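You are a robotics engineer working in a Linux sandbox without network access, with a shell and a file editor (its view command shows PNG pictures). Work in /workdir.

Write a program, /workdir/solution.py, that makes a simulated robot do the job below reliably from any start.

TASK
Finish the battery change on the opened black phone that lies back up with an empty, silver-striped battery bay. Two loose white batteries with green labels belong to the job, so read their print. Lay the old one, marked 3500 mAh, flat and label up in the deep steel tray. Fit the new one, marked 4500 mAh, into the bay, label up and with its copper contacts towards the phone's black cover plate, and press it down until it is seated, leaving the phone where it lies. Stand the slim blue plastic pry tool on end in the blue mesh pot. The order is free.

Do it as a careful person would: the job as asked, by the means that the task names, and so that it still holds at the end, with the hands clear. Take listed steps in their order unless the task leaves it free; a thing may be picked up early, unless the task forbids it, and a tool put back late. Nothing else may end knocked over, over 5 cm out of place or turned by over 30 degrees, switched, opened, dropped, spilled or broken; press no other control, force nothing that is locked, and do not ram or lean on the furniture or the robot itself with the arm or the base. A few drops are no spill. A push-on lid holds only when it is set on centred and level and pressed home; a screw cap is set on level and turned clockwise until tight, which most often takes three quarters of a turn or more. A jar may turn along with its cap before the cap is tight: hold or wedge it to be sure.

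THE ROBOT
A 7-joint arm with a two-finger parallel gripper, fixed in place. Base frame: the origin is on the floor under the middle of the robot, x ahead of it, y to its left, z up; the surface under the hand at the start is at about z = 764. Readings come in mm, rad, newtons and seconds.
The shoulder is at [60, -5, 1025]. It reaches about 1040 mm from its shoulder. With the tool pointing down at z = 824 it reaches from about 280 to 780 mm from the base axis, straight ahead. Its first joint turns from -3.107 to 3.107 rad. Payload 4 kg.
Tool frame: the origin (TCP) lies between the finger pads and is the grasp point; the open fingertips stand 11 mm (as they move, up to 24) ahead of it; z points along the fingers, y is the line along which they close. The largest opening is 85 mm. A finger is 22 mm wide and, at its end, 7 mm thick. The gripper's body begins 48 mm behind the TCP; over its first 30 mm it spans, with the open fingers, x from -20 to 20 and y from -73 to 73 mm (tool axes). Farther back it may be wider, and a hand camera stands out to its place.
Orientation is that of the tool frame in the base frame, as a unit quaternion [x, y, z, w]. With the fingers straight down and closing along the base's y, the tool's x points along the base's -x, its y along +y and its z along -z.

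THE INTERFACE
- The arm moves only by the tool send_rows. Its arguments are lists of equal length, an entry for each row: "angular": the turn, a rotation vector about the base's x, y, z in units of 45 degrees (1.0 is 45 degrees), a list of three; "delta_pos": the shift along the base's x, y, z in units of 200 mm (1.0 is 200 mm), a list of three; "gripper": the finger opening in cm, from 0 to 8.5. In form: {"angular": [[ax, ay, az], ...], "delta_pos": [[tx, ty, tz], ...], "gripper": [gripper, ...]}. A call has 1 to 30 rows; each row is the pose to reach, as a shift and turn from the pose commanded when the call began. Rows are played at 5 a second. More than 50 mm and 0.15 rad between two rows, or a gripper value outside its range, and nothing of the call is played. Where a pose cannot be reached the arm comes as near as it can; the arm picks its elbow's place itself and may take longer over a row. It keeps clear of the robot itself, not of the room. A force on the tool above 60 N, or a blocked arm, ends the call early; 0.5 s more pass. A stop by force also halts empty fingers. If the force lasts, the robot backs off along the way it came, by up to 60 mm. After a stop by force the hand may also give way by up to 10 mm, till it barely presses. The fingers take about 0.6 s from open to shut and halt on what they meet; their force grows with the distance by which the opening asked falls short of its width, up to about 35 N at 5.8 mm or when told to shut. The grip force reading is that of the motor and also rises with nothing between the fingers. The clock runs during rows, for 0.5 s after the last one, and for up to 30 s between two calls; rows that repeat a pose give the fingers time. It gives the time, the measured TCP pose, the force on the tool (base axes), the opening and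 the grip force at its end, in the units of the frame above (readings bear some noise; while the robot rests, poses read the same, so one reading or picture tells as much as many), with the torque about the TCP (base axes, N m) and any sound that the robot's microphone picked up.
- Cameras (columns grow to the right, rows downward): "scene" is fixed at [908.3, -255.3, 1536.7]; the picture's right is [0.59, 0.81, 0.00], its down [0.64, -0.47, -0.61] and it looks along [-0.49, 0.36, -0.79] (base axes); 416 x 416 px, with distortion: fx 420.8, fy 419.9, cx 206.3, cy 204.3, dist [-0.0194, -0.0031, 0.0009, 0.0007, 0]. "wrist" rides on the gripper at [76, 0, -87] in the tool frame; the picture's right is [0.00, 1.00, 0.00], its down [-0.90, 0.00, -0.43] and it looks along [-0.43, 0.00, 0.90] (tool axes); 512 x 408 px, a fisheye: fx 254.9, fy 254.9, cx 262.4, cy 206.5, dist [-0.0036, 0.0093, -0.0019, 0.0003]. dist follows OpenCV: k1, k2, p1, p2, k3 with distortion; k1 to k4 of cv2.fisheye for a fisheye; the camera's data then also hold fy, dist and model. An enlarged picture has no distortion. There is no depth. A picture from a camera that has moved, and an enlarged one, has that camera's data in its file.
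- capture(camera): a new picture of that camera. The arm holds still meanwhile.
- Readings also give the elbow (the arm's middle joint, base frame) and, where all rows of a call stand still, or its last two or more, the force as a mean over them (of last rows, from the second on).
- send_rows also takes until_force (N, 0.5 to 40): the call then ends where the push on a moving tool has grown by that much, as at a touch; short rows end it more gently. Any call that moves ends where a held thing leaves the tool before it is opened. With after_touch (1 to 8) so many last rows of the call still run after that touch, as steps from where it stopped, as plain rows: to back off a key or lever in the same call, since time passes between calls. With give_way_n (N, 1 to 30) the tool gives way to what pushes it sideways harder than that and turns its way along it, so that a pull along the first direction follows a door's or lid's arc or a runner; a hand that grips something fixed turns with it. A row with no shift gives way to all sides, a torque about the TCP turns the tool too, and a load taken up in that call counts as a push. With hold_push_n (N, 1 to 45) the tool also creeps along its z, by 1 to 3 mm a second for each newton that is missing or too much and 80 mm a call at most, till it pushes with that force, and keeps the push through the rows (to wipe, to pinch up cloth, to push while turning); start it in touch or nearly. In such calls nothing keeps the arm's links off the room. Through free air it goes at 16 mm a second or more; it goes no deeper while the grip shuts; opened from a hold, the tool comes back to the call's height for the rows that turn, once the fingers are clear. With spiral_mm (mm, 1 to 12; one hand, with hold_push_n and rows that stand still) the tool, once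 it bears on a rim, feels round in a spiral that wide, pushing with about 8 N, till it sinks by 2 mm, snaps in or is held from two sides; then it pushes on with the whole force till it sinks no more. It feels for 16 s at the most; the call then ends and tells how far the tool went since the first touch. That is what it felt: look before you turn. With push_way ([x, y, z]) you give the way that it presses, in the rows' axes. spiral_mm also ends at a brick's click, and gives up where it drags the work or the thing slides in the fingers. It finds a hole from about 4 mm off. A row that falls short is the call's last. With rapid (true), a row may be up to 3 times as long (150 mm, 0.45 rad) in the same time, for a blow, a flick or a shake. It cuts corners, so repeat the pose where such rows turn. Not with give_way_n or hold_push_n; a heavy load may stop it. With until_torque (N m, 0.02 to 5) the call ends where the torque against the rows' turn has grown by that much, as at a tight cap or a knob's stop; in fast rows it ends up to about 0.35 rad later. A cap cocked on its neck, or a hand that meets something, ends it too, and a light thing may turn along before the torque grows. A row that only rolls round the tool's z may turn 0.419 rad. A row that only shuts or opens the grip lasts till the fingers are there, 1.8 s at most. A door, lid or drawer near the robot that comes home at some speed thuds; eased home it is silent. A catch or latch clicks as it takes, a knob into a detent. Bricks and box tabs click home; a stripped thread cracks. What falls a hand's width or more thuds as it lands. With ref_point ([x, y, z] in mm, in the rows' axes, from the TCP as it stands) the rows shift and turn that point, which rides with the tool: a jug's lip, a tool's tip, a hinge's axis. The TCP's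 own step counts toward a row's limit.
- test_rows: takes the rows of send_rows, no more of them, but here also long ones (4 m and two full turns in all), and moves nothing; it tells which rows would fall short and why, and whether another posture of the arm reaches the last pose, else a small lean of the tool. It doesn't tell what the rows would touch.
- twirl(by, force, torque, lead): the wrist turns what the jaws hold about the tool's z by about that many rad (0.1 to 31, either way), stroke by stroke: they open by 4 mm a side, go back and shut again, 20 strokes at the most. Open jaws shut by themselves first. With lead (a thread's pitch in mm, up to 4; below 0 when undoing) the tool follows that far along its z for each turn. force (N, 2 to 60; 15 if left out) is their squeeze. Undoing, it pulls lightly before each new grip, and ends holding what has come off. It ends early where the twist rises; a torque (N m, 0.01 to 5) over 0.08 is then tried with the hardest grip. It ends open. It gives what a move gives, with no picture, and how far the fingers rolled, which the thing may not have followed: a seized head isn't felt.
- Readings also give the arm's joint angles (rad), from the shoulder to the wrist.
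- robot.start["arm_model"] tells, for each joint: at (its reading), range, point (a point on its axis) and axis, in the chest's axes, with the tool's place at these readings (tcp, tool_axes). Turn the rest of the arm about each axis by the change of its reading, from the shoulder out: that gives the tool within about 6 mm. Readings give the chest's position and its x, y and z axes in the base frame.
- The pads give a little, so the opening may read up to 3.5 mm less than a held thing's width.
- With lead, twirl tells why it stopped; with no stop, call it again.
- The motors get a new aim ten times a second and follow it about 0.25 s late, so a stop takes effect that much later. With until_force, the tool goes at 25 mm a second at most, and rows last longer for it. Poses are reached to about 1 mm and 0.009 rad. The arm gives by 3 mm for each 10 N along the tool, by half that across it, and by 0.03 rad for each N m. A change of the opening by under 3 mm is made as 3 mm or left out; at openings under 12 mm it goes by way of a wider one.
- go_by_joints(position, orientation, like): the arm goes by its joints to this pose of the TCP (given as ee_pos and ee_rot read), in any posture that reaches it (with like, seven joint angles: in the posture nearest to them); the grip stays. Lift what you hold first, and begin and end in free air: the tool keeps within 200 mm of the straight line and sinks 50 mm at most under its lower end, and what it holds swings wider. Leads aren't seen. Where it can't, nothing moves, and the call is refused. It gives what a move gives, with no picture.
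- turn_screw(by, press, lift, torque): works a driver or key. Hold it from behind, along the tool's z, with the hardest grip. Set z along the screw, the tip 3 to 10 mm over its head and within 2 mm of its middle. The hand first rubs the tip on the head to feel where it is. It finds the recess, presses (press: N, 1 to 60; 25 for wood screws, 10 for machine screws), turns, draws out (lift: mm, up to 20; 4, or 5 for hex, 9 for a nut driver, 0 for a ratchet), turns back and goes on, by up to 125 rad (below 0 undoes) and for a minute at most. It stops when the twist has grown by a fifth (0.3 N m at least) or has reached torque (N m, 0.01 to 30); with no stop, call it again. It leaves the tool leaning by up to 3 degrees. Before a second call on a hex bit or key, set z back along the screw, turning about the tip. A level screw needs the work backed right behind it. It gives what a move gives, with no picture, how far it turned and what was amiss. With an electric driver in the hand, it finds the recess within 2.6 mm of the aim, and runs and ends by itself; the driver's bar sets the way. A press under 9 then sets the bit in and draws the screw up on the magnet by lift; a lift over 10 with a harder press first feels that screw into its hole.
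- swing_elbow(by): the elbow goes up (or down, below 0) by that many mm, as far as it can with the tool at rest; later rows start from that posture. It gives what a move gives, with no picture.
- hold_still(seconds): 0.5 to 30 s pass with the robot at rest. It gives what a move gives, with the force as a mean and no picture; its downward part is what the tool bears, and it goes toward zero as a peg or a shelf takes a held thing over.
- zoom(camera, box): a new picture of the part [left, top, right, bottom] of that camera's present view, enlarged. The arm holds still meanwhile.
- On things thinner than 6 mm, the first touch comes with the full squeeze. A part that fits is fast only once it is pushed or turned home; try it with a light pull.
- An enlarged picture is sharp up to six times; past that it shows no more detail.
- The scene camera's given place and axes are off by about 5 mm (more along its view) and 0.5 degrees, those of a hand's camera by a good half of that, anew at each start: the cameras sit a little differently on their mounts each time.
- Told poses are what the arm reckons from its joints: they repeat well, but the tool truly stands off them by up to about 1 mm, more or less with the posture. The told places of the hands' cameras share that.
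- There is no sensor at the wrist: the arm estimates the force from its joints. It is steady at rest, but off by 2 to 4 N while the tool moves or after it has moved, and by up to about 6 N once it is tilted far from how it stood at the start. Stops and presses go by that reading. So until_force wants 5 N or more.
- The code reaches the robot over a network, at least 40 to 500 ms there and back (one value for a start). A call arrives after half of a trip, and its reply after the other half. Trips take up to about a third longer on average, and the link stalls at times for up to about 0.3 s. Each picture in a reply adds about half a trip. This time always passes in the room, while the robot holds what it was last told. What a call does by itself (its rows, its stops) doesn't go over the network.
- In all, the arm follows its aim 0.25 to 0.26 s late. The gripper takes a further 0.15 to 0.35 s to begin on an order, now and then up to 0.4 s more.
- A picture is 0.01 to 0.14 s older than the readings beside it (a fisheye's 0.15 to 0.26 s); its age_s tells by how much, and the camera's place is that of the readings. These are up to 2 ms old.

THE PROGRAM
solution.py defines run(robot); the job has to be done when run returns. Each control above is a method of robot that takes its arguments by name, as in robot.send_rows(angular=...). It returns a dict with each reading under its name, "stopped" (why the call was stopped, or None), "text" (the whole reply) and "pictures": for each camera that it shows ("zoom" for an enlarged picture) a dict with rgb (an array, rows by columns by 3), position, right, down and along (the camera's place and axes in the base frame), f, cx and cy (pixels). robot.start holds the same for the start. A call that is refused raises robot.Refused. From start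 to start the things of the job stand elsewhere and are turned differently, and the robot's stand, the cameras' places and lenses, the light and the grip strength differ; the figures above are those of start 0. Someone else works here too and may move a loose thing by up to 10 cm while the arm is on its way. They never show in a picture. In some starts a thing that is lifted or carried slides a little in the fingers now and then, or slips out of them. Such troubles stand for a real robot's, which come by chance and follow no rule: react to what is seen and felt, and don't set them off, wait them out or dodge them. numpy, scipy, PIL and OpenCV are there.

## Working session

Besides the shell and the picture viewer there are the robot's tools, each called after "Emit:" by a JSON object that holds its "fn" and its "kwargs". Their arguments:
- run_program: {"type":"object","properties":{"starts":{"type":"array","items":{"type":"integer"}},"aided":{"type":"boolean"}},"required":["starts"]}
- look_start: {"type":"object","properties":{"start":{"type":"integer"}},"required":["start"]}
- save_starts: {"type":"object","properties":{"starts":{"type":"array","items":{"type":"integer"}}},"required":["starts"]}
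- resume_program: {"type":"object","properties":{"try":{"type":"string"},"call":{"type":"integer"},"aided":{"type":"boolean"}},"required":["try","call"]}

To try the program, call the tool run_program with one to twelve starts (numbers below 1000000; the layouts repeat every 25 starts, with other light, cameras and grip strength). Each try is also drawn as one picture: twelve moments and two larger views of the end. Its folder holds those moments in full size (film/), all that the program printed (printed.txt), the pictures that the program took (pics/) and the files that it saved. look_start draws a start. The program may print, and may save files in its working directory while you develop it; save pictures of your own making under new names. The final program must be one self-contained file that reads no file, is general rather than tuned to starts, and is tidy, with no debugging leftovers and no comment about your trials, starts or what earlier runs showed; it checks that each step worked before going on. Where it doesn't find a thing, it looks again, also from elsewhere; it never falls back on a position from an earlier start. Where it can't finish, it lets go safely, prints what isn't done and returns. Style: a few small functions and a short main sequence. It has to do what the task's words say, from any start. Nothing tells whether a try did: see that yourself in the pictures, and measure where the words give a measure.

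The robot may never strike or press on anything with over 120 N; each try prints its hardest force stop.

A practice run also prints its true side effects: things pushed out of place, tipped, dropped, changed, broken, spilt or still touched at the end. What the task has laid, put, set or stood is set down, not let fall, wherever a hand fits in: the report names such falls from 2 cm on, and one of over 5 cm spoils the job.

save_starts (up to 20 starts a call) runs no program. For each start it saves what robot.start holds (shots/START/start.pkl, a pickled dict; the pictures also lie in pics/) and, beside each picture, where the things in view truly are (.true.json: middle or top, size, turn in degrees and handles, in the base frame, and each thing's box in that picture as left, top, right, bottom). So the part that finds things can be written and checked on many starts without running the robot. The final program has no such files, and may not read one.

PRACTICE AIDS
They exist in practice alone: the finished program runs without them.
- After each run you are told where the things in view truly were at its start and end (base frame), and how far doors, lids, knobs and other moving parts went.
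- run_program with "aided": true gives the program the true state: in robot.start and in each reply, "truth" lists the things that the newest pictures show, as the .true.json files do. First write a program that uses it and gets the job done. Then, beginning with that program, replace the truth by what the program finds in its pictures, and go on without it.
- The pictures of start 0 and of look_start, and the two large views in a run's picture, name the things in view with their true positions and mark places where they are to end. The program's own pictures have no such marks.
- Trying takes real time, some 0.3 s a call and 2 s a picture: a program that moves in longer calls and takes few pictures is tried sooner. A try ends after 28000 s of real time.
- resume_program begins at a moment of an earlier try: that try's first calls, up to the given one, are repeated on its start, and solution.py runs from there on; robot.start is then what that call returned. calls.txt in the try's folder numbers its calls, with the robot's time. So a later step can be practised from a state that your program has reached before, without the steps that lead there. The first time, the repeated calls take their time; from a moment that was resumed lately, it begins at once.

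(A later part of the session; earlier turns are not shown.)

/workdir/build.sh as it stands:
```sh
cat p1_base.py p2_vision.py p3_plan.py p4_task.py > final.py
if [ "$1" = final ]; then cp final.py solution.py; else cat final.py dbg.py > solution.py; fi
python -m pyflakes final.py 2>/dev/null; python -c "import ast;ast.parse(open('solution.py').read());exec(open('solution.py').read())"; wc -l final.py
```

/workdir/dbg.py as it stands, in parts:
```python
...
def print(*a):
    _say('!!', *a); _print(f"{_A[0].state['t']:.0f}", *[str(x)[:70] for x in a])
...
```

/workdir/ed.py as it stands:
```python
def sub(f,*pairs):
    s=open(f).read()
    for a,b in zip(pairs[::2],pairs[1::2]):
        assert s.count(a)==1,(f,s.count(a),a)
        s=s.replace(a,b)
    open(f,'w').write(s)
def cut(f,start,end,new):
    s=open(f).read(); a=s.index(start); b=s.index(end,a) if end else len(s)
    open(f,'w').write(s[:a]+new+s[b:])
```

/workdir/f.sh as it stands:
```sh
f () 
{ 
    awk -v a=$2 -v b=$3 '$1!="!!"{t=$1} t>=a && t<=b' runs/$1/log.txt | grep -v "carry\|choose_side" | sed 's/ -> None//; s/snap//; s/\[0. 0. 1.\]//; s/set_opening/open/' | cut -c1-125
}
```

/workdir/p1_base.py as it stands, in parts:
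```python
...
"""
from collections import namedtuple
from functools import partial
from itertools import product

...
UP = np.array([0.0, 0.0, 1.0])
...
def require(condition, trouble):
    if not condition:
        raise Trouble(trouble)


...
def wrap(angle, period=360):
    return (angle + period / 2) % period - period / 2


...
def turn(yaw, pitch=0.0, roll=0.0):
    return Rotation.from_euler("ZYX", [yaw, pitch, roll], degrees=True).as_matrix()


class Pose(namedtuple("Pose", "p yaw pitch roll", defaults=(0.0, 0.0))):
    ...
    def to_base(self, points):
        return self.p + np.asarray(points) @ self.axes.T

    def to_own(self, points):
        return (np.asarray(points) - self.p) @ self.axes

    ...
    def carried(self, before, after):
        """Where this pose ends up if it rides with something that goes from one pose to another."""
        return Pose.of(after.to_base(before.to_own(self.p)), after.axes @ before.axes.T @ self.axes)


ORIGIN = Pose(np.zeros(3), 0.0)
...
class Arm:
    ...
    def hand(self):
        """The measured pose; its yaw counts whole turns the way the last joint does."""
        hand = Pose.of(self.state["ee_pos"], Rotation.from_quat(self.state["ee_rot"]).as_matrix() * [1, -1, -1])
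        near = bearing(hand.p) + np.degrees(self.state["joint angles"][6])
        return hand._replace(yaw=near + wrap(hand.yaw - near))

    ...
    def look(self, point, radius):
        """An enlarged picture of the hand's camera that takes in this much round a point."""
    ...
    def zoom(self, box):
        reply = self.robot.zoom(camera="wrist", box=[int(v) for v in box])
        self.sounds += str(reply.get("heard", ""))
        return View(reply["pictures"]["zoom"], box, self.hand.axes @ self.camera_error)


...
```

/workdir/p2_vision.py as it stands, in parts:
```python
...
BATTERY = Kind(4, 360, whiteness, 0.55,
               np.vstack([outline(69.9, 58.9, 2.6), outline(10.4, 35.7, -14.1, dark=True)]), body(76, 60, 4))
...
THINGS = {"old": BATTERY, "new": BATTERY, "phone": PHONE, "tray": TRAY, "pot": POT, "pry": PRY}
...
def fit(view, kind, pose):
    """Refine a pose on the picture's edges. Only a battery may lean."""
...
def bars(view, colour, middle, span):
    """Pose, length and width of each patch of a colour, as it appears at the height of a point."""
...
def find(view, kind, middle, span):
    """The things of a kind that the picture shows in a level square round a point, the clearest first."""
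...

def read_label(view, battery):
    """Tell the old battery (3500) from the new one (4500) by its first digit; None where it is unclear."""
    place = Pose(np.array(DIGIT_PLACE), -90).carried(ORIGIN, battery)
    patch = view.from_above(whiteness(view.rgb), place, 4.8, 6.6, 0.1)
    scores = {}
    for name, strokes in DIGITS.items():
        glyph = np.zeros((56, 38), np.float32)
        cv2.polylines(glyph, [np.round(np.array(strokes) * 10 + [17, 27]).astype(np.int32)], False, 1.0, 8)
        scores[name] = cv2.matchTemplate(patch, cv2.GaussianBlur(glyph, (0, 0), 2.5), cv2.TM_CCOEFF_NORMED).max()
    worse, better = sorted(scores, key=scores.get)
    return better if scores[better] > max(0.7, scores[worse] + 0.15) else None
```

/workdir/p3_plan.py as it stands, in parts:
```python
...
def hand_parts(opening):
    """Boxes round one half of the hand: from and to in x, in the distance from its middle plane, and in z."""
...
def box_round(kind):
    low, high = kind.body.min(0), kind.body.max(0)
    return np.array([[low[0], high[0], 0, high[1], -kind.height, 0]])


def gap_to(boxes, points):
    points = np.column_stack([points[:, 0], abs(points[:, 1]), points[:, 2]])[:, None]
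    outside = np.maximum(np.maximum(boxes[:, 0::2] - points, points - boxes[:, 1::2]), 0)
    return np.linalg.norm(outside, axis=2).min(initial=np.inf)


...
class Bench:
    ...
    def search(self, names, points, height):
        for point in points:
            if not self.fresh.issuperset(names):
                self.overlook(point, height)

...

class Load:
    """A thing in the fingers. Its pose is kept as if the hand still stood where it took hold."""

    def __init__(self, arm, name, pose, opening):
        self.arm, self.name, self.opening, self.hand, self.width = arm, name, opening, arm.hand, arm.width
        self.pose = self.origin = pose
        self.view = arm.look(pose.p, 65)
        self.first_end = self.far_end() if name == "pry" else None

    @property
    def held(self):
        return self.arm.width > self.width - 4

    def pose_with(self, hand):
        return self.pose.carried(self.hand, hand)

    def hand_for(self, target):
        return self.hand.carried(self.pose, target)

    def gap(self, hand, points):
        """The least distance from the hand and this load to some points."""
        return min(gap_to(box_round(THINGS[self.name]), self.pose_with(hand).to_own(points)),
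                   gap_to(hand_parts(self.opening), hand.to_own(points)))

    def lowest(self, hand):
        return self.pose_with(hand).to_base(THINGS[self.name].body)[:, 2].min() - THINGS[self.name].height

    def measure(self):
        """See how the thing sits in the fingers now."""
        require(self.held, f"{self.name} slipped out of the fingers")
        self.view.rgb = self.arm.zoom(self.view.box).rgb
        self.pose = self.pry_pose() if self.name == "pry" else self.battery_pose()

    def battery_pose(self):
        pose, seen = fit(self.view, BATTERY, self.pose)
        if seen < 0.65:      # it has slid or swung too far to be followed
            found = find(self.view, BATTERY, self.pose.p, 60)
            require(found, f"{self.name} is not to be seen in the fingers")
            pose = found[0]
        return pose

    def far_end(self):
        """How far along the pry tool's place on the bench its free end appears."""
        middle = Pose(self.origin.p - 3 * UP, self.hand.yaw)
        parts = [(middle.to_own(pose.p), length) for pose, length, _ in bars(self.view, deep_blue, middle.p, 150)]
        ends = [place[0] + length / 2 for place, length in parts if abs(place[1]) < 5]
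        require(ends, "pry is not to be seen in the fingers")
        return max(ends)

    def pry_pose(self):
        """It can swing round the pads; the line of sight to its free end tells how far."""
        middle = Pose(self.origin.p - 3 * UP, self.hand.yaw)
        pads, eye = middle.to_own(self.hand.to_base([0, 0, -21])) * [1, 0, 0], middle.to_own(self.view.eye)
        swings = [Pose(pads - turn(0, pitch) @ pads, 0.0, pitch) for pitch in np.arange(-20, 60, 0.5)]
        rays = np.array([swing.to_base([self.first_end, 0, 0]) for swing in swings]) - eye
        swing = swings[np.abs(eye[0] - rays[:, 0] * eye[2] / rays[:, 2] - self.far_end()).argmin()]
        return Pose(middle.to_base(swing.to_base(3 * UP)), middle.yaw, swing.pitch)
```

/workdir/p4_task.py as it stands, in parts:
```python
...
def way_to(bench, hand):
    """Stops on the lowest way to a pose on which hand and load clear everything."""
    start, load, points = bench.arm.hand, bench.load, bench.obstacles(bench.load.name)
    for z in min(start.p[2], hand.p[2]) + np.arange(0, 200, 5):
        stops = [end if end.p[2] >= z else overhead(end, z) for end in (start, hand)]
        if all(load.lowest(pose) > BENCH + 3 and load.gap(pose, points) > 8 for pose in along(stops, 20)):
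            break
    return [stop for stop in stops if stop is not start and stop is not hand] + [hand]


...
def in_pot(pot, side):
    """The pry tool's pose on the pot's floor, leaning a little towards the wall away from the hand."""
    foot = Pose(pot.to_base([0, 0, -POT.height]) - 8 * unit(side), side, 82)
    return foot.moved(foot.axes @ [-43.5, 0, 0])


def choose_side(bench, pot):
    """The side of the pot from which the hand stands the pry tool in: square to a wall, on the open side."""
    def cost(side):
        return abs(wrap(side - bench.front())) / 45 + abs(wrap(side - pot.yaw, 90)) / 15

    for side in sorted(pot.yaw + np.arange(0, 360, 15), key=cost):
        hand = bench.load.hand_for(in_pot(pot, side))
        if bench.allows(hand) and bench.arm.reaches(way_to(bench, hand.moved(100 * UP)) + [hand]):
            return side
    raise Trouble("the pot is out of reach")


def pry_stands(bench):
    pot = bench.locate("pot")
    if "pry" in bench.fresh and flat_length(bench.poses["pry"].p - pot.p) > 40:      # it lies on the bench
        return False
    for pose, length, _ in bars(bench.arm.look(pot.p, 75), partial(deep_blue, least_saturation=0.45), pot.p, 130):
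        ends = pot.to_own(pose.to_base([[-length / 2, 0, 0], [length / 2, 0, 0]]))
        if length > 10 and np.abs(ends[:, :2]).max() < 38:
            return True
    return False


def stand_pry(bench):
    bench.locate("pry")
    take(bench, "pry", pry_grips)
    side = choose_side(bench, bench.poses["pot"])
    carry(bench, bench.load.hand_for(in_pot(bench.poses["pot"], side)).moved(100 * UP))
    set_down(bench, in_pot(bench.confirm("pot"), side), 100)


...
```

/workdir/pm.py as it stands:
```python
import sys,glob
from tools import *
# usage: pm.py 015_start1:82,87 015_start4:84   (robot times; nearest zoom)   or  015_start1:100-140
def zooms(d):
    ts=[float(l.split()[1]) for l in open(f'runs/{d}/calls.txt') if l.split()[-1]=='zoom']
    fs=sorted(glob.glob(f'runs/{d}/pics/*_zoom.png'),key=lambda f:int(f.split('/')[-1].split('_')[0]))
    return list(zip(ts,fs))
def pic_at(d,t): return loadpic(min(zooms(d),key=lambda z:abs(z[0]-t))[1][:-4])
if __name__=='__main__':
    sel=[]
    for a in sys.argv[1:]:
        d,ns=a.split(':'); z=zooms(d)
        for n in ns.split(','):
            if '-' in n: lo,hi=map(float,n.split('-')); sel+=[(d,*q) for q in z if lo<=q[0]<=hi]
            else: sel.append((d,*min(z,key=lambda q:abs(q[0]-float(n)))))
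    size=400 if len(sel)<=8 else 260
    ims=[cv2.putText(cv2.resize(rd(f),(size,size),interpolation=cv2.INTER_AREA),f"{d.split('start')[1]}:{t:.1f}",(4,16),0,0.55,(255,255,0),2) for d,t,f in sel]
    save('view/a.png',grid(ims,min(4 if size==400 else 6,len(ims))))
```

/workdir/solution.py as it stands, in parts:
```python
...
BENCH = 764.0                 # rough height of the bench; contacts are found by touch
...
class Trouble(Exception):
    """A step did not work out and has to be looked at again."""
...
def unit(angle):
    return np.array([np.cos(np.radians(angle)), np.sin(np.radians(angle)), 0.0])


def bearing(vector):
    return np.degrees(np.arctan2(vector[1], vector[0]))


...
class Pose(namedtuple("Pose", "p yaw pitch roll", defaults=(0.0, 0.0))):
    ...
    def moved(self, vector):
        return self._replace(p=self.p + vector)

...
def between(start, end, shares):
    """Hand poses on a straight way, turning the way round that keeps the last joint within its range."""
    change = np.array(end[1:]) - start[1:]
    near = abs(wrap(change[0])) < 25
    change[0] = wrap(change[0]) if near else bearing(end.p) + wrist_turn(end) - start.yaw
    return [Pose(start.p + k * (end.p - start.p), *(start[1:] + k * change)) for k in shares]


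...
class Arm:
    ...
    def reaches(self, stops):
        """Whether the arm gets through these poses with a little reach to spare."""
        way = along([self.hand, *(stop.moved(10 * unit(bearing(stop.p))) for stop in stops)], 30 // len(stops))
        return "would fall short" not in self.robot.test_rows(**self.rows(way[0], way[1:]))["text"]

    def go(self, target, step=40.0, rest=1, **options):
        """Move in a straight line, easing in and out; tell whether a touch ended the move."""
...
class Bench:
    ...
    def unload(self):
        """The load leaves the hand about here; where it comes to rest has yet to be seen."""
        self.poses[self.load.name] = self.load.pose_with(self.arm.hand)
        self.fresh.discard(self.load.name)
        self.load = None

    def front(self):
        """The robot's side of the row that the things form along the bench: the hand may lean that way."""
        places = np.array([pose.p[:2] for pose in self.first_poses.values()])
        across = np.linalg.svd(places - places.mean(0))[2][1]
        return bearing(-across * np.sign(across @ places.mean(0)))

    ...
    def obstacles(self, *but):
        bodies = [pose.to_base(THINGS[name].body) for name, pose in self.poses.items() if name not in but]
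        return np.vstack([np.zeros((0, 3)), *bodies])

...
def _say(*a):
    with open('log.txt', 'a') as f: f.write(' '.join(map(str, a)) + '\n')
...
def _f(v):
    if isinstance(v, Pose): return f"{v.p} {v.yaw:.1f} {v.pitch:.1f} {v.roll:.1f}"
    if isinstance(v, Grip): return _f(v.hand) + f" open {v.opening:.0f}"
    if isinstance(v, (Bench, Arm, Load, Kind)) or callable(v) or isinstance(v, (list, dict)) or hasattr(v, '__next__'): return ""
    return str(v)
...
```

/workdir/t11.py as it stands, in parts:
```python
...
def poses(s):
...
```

```bash
cd /workdir && source f.sh; f 029_start102 315 730 | cut -c1-135 | grep -v "locate pot"; python pm.py 029_start102:372,380,383,430,433,522,525,548
```

```text
321 locate pry -> [690.5  13.4 773. ] 173.3 0.0 0.0 
321 choose_grip pry 7 
321 choose_grip pry 3.5 -> [648.5  18.4 793. ] -6.7 -36.0 -0.0 open 15 
321 free_place pry [648.5  18.4 793. ] -6.7 -36.0 -0.0 open 15 -> [612.6  59.4 793. ] -0.0 -36.0 -0.0 
329 confirm pry -> [690.   14.5 773. ] 172.0 0.0 0.0 
336 touch 22  -> True hand [647.9  20.  792.6] -8.0 -36.2 0.1 w 14.9 F [-2.6 -1.7  1.6] 
339 open 0 hand [648.5  19.2 792.8] -8.4 -36.4 0.5 w 5.3 F [-1.8 -2.1  4.3] 
344 measure in hand [ 21.6   1.  -41.1] -0.3 36.4 -0.6 w 5.3
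350 measure in hand [ 21.4   1.  -41.3] -0.3 36.9 -0.6 w 5.3
355 touch 30 -> True hand [611.6  59.9 792.7] -0.3 -37.0 0.1 w 5.3 F [-0.8 -0.1  1.3] 
357 open 15.000000000000005 hand [612.   60.  792.7] -0.3 -37.0 0.1 w 14.9 F [-0.1  0.1  0.7] 
363 locate pry -> [653.5  66.2 773. ] 6.3 0.0 0.0 
363 choose_grip pry 7 -> [614.6  61.8 793.5] 6.3 -30.0 0.0 open 17 
369 confirm pry -> [653.2  65.8 773. ] 6.1 0.0 0.0 
375 touch 22  -> True hand [614.8  61.8 793.2] 6.1 -30.2 0.1 w 14.9 F [-0.8 -0.2  1.1] 
379 open 0 hand [615.5  61.8 793.2] 6.1 -29.9 0.1 w 5.9 F [-0.9 -0.6  4.3] 
!! trouble: pry is not to be seen in the fingers
388 touch 30 -> True hand [615.8  62.2 794. ] 6.3 -30.1 -0.0 w 5.3 F [-0.9 -1.3  1.6] 
390 open 16.500000000000007 hand [615.9  62.2 794. ] 6.3 -30.2 -0.0 w 16.8 F [-0.4 -1.1  1. ] 
398 locate pry -> [654.2  73.4 773. ] 13.0 0.0 0.0 
398 choose_grip pry 7 -> [616.1  64.6 793.5] 13.0 -30.0 -0.0 open 17 
404 confirm pry -> [653.5  73.  773. ] 13.0 0.0 0.0 
413 touch 22  -> True hand [614.8  64.  793.2] 13.1 -30.0 0.3 w 16.8 F [-1.2  0.3  0.9] 
416 open 0 hand [615.7  63.5 793.3] 13.0 -30.3 0.1 w 5.6 F [-1.8 -0.6  3.8] 
421 measure in hand [ 23.3   0.8 -37.2] -0.0 29.8 -0.1 w 5.6
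430 confirm pot -> [697.7 -40.4 849.3] 44.7 0.0 0.0 
!! trouble: pry is not to be seen in the fingers
444 touch 30 -> True hand [615.9  63.2 799.1] 13.2 -30.5 0.1 w 2.0 F [-0.2 -1.2  0.5] 
446 open 16.500000000000007 hand [615.9  63.2 799. ] 13.2 -30.5 0.1 w 16.8 F [-0.2 -1.1  0.6] 
454 locate pry -> [656.2  79.5 773. ] 22.3 0.0 0.0 
454 choose_grip pry 7 -> [620.1  64.7 793.5] 22.3 -30.0 -0.0 open 17 
460 confirm pry -> [654.7  78.2 773. ] 22.1 0.0 0.0 
465 touch 22  -> True hand [618.2  63.8 793.3] 22.3 -29.8 -0.1 w 16.8 F [-0.4 -0.2  1.1] 
469 open 0 hand [618.8  64.7 793.3] 22.1 -30.2 0.0 w 5.9 F [-1.   1.1  3.7] 
473 measure in hand [ 22.9  -1.  -36.7] -0.0 29.7 -0.0 w 5.9
483 confirm pot -> [697.9 -40.4 849.2] 44.8 0.0 0.0 
!! trouble: pry is not to be seen in the fingers
497 touch 30 -> True hand [619.1  64.7 793.5] 21.9 -30.3 0.2 w 5.9 F [-1.4 -0.1  1.1] 
499 open 16.500000000000007 hand [619.   64.9 793.5] 21.9 -30.3 0.2 w 16.8 F [-0.3  0.2  0.7] 
508 locate pry -> [654.7  83.4 773. ] 25.9 0.0 0.0 
508 choose_grip pry 7 -> [619.6  66.4 793.5] 25.9 -30.0 -0.0 open 17 
514 confirm pry -> [653.3  82.1 773. ] 25.7 0.0 0.0 
522 touch 22  -> True hand [618.7  65.2 793.2] 25.3 -30.1 -0.4 w 16.8 F [-1.1 -1.2  2.6] 
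525 open 0 hand [618.6  67.  793.4] 25.7 -30.4 -0.2 w 5.6 F [-1.6 -0.2  4.8] 
!! trouble: pry is not to be seen in the fingers
!! trouble: stopped in row 9: the held thing left the tool
558 locate pry -> [546.7 246.3 773. ] 167.1 0.0 0.0 
558 choose_grip pry 7 
558 choose_grip pry 3.5 -> [546.7 246.3 791.2] -12.9 0.0 0.0 open 15 
558 free_place pry [546.7 246.3 791.2] -12.9 0.0 0.0 open 15 -> [655.3  72.1 791.2] -30.0 0.0 0.0 
567 confirm pry -> [547.8 249.5 773. ] 162.5 0.0 0.0 
575 touch 22  -> True hand [547.3 249.7 788.2] -17.7 0.1 0.5 w 14.9 F [-1.5 -1.6  2.1] thud
578 open 0 hand [547.4 248.1 788.1] -17.9 0.0 0.2 w 7.6 F [-2.6 -3.8  5.5] thud
583 measure in hand [ -0.1   1.4 -18.1] 0.0 -1.0 -0.2 w 7.6
590 measure in hand [  2.3   1.4 -19.1] -0.3 49.0 -0.3 w 7.6
!! trouble: something is in the hand's way
601 touch 30 -> True hand [548.  247.9 797.1] -18.2 -0.1 0.4 w 7.3 F [-1.5 -1.9  2.4] thud
603 open 15.000000000000005 hand [548.2 247.8 797.1] -18.2 -0.1 0.4 w 15.2 F [-0.9 -1.7  1.4] thud
614 locate pry -> [543.5 250.3 773. ] 162.1 0.0 0.0 
614 choose_grip pry 7 
614 choose_grip pry 3.5 -> [543.5 250.3 791.2] 162.1 0.0 0.0 open 15 
614 free_place pry [543.5 250.3 791.2] 162.1 0.0 0.0 open 15 -> [654.5  73.1 791.2] 150.0 0.0 0.0 
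625 confirm pry -> [546.  245.6 773. ] 161.7 0.0 0.0 
634 touch 22  -> True hand [546.1 245.7 788.1] 161.7 0.0 0.0 w 15.2 F [-0.1 -0.8  2.1] thud
637 open 0 hand [546.9 247.2 788.1] 161.7 0.0 0.0 w 7.6 F [-0.2  0.3  4.5] thud
642 measure in hand [  0.3   1.8 -18.2] 0.0 0.0 0.0 w 7.6
648 measure in hand [  0.5   1.8 -18.2] 0.0 2.5 0.0 w 7.6
653 touch 30 -> True hand [655.5  72.6 791.4] 150.1 -2.6 -0.0 w 7.6 F [ 0.3 -1.3  1.5] thud
655 open 15.000000000000005 hand [655.6  72.7 791.5] 150.1 -2.6 -0.0 w 15.2 F [ 0.8 -1.1  1. ] thud
664 locate pry -> [649.1  77.8 773. ] 149.2 0.0 0.0 
664 choose_grip pry 7 -> [615.5  97.9 793.5] -30.8 -30.0 0.0 open 17 
670 confirm pry -> [652.7  77.5 773. ] 149.1 0.0 0.0 
678 touch 22  -> True hand [618.7  97.6 793.1] -30.9 -30.0 -0.0 w 15.2 F [-1.7 -0.3  2.7] thud
686 open 0 hand [619.2  97.1 793.1] -30.9 -30.2 0.0 w 7.9 F [-2.1 -1.1  6.2] thud
691 measure in hand [ 23.3   0.3 -37.2] -0.0 30.2 -0.0 w 7.9
699 confirm pot -> [697.5 -40.7 850.1] 44.1 -0.0 0.0 
702 measure in hand [ 23.4   0.3 -37. ] -0.0 29.7 -0.0 w 7.9
712 touch 30 -> True hand [697.2 -40.5 852.9] -135.6 52.9 -0.0 w 7.9 F [0.4 1.6 0. ] thud
714 open 16.500000000000007 hand [696.8 -40.9 853. ] -135.6 52.3 0.1 w 16.5 F [ 0.1  1.3 -1.3] thud
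!! all done
```

View /workdir/view/a.png

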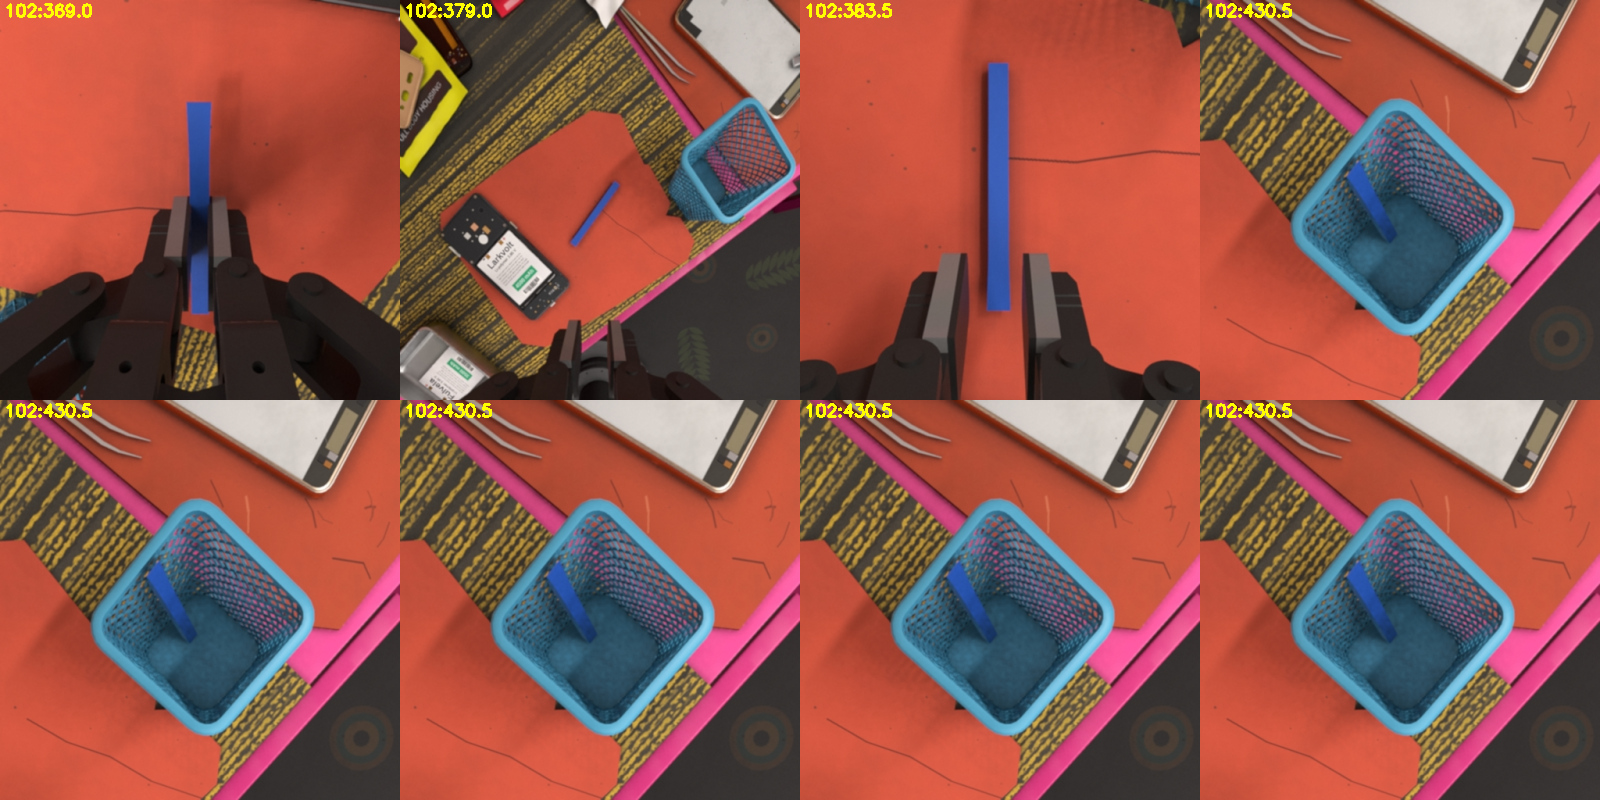

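```bash
cd /workdir && sed -i 's/return list(zip(ts,fs))/return list(zip(ts[len(ts)-len(fs):],fs))/' pm.py && python pm.py 029_start102:369,379,383,421,433,485,514,525
```

```text
(no output)
```

View /workdir/view/a.png

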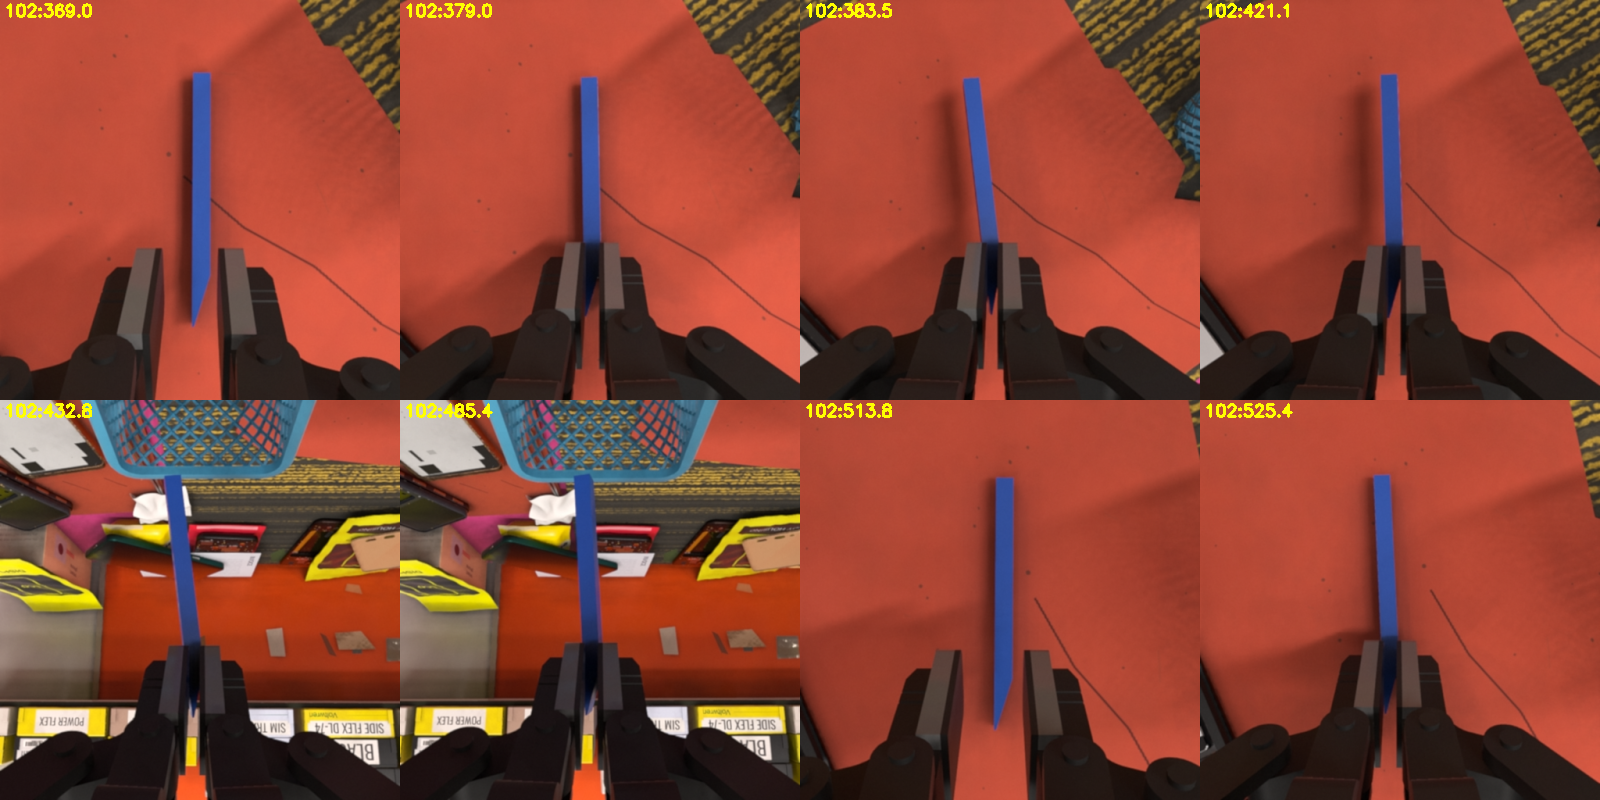

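```bash
cd /workdir && python - <<'EOF'
from ed import *
sub('p1_base.py',"from collections import namedtuple\n","from collections import namedtuple\nfrom copy import copy\n")
s=open('p3_plan.py').read()
i=s.index('class Load:')
s=s[:i]+'''class Load:
    """A thing in the fingers. Its pose is kept as if the hand still stood where it took hold."""

    def __init__(self, arm, name, pose, opening):
        self.arm, self.name, self.opening, self.hand, self.width = arm, name, opening, arm.hand, arm.width
        self.pose = self.origin = pose
        self.first_view = arm.look(pose.p, 65)

    @property
    def held(self):
        return self.arm.width > (1 if self.name == "pry" else self.width - 4)

    def pose_with(self, hand):
        return self.pose.carried(self.hand, hand)

    def hand_for(self, target):
        return self.hand.carried(self.pose, target)

    def gap(self, hand, points):
        """The least distance from the hand and this load to some points."""
        return min(gap_to(box_round(THINGS[self.name]), self.pose_with(hand).to_own(points)),
                   gap_to(hand_parts(self.opening), hand.to_own(points)))

    def lowest(self, hand):
        return self.pose_with(hand).to_base(THINGS[self.name].body)[:, 2].min() - THINGS[self.name].height

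    def measure(self):
        """See how the thing sits in the fingers now."""
        require(self.held, f"{self.name} slipped out of the fingers")
        view = copy(self.first_view)
        view.rgb = self.arm.zoom(view.box).rgb
        pose = self.pry_pose(view) if self.name == "pry" else self.battery_pose(view)
        require(pose.carried(self.origin, ORIGIN).lean < 25, f"{self.name} has swung round in the fingers")
        self.pose = pose

    def battery_pose(self, view):
        pose, seen = fit(view, BATTERY, self.pose)
        if seen < 0.65:      # it has slid or swung too far to be followed
            found = find(view, BATTERY, self.pose.p, 60)
            require(found, f"{self.name} is not to be seen in the fingers")
            pose = found[0]
        return pose

    def pry_pose(self, view):
        """It can swing round the pads; the line of sight to its free end tells how far."""
        middle = Pose(self.origin.p - 3 * UP, self.hand.yaw)
        first_end, end = far_end(self.first_view, middle), far_end(view, middle)
        pads, eye = middle.to_own(self.hand.to_base([0, 0, -21])) * [1, 0, 0], middle.to_own(view.eye)
        swings = [Pose(pads - turn(0, pitch) @ pads, 0.0, pitch) for pitch in np.arange(-20, 60, 0.5)]
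        rays = np.array([swing.to_base([first_end, 0, 0]) for swing in swings]) - eye
        swing = swings[np.abs(eye[0] - rays[:, 0] * eye[2] / rays[:, 2] - end).argmin()]
        return Pose(middle.to_base(swing.to_base(3 * UP)), middle.yaw, swing.pitch)
'''
open('p3_plan.py','w').write(s)
sub('p2_vision.py','''def read_label(view, battery):''','''def far_end(view, line):
    """How far along a level line the end of the pry tool appears."""
    parts = [(line.to_own(pose.p), length) for pose, length, _ in bars(view, deep_blue, line.p, 150)
             if abs(wrap(pose.yaw - line.yaw, 180)) < 15]
    ends = [place[0] + length / 2 for place, length in parts if abs(place[1]) < 11]
    require(ends, "pry is not to be seen in the fingers")
    return max(ends)


def read_label(view, battery):''')
EOF
sh build.sh; grep -h "measure in hand" runs/02[1-7]*/log.txt | python -c "
import sys,re,numpy as np
v=np.array([[float(x) for x in re.search(r'\] (\S+) (\S+) (\S+) w (\S+)',l).groups()] for l in sys.stdin])
b=v[v[:,3]>20]; p=v[v[:,3]<20]
print(len(b),'battery pitch',np.sort(abs(b[:,1]))[-14:]); print(len(p),'pry pitch',np.sort(p[:,1])[[0,1,2,3,4,-5,-4,-3,-2,-1]])"
```

```text
1061 final.pyTraceback (most recent call last):
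  File "<string>", line 4, in <module>
    b=v[v[:,3]>20]; p=v[v[:,3]<20]
        ~^^^^^
IndexError: too many indices for array: array is 1-dimensional, but 2 were indexed
```

```bash
cd /workdir && cat runs/02[1-7]*/log.txt | grep "in hand" | python -c "
import sys,re,numpy as np
v=np.array([[float(x) for x in re.search(r'\] (\S+) (\S+) (\S+) w (\S+)',l).groups()] for l in sys.stdin])
b=v[v[:,3]>20]; p=v[v[:,3]<20]
print(len(b),'battery pitch',np.sort(abs(b[:,1]))[-14:]); print(len(p),'pry pitch',np.sort(p[:,1])[[0,1,2,3,4,-5,-4,-3,-2,-1]])"; source f.sh; grep -n "in hand" runs/027_start100/log.txt | head -3
```

```text
159 battery pitch [ 4.3 11.7 11.8 11.8 11.9 11.9 12.  12.  12.  12.1 12.1 12.2 12.2 12.2]
62 pry pitch [-7.4 -0.4 -0.2 -0.1 -0.1 36.7 36.9 36.9 36.9 37. ]
12:60 measure -> None in hand [  0.4   0.  -17.4] 179.8 -0.3 -0.1 w 60.1
20:90 measure -> None in hand [ -1.9  -0.5 -12.3] 179.7 -1.3 2.0 w 60.1
24:95 measure -> None in hand [ -1.9  -0.5 -12.3] 179.7 -1.3 2.0 w 60.1
```

```bash
cd /workdir && ls runs/027_start104 runs/021_start40; python pm.py 017_start20:440-452 021_start40:246-256 023_start42:493-503,533-545 027_start104:279-283
```

```text
runs/021_start40:
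calls.txt
film
film.png
log.txt
pics
printed.txt
solution.py

runs/027_start104:
calls.txt
film
film.png
log.txt
pics
printed.txt
solution.py
```

View /workdir/view/a.png

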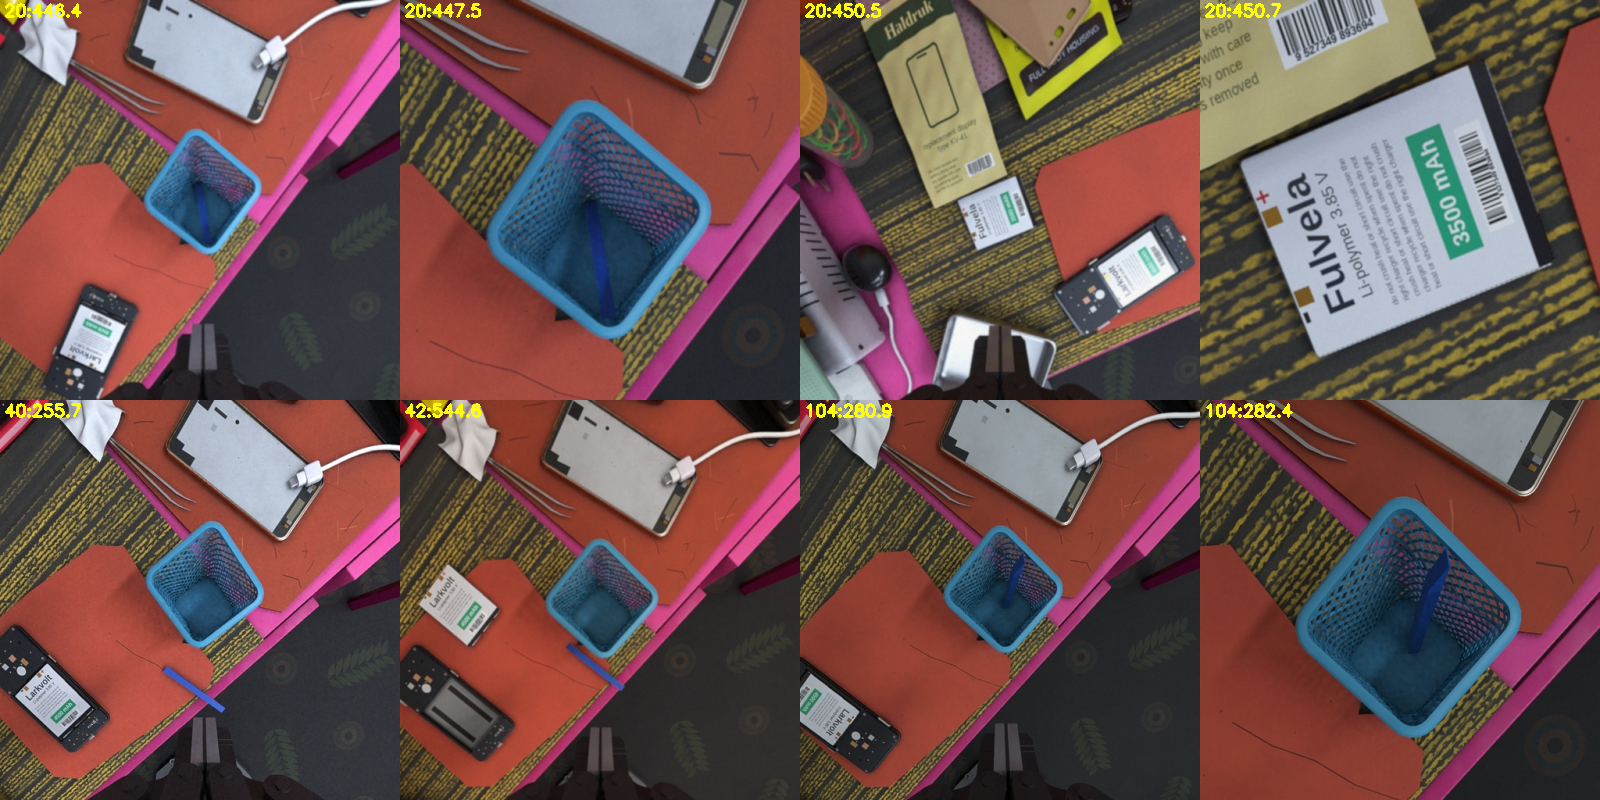

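```bash
cd /workdir && python - <<'EOF'
from ed import *
sub('p4_task.py',"load.lowest(pose) > BENCH + 3 and","load.lowest(pose) > BENCH + 10 and")
cut('p4_task.py','def choose_side(bench, pot):','def pry_stands(bench):','''def beside_pot(bench, hand):
    """Where the pry tool is turned upright for a pose at the pot: low down and well away from the bench's edge."""
    middle = np.mean([pose.p for pose in bench.first_poses.values()], 0)
    way = 110 * unit(bearing(middle - hand.p)) - 40 * unit(bench.front())
    stops = (hand.moved(way + height * UP) for height in range(20, 100, 10))
    return next((stop for stop in stops if bench.load.gap(stop, bench.obstacles("pry")) > 12), hand.moved(100 * UP))


def choose_side(bench, pot):
    """The side of the pot from which the hand stands the pry tool in: square to a wall, on the open side."""
    def cost(side):
        return abs(wrap(side - bench.front())) / 45 + abs(wrap(side - pot.yaw, 90)) / 15

    for side in sorted(pot.yaw + np.arange(0, 360, 15), key=cost):
        hand = bench.load.hand_for(in_pot(pot, side))
        stops = [beside_pot(bench, hand), hand.moved(100 * UP), hand]
        if all(map(bench.allows, stops)) and bench.arm.reaches(way_to(bench, stops[0]) + stops[1:]):
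            return side
    raise Trouble("the pot is out of reach")


''')
sub('p4_task.py',"""    carry(bench, bench.load.hand_for(in_pot(bench.poses["pot"], side)).moved(100 * UP))
""","""    hand = bench.load.hand_for(in_pot(bench.poses["pot"], side))
    carry(bench, beside_pot(bench, hand))
    carry(bench, hand.moved(100 * UP))
""")
EOF
cat > stress_pry.py <<'EOF'
JOBS = {k: v for k, v in JOBS.items() if 'pry' in k}
_rng = np.random.default_rng(SEED); _n = [0]; _carry = carry; _leg = [0]
def carry(bench, hand):
    load = bench.load
    if load.name == 'pry' and hand.pitch > 40:
        stops = way_to(bench, hand)
        _say('   way', [_f(s) for s in [bench.arm.hand] + stops])
        low = hand.p[2] < 940
        if _n[0] < CYCLES and _rng.random() < (0.5 if low else 1):
            _n[0] += 1
            k = _rng.integers(len(stops)) if not low else int(np.argmax([s.pitch > 40 for s in stops]))
            for s in stops[:k]: bench.arm.go(s, step=25)
            share = _rng.uniform(0.3, 0.95) if low else _rng.uniform(0.1, 0.6)
            a, b = between(bench.arm.hand, stops[k], [share, min(share + 0.2, 1)])
            bench.arm.go(a, step=25, rest=0); bench.arm.opening = 14; bench.arm.go(b, step=25)
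            print('DROP', _f(load.pose_with(a)))
            bench.unload(); raise Trouble('test drop')
    _carry(bench, hand)
_attempt = attempt
def attempt(bench, step, tries): return _attempt(bench, step, tries * 2)
EOF
sh build.sh; echo "SEED, CYCLES = 1, 4" >> solution.py; cat stress_pry.py >> solution.py
```

```text
1072 final.py
```

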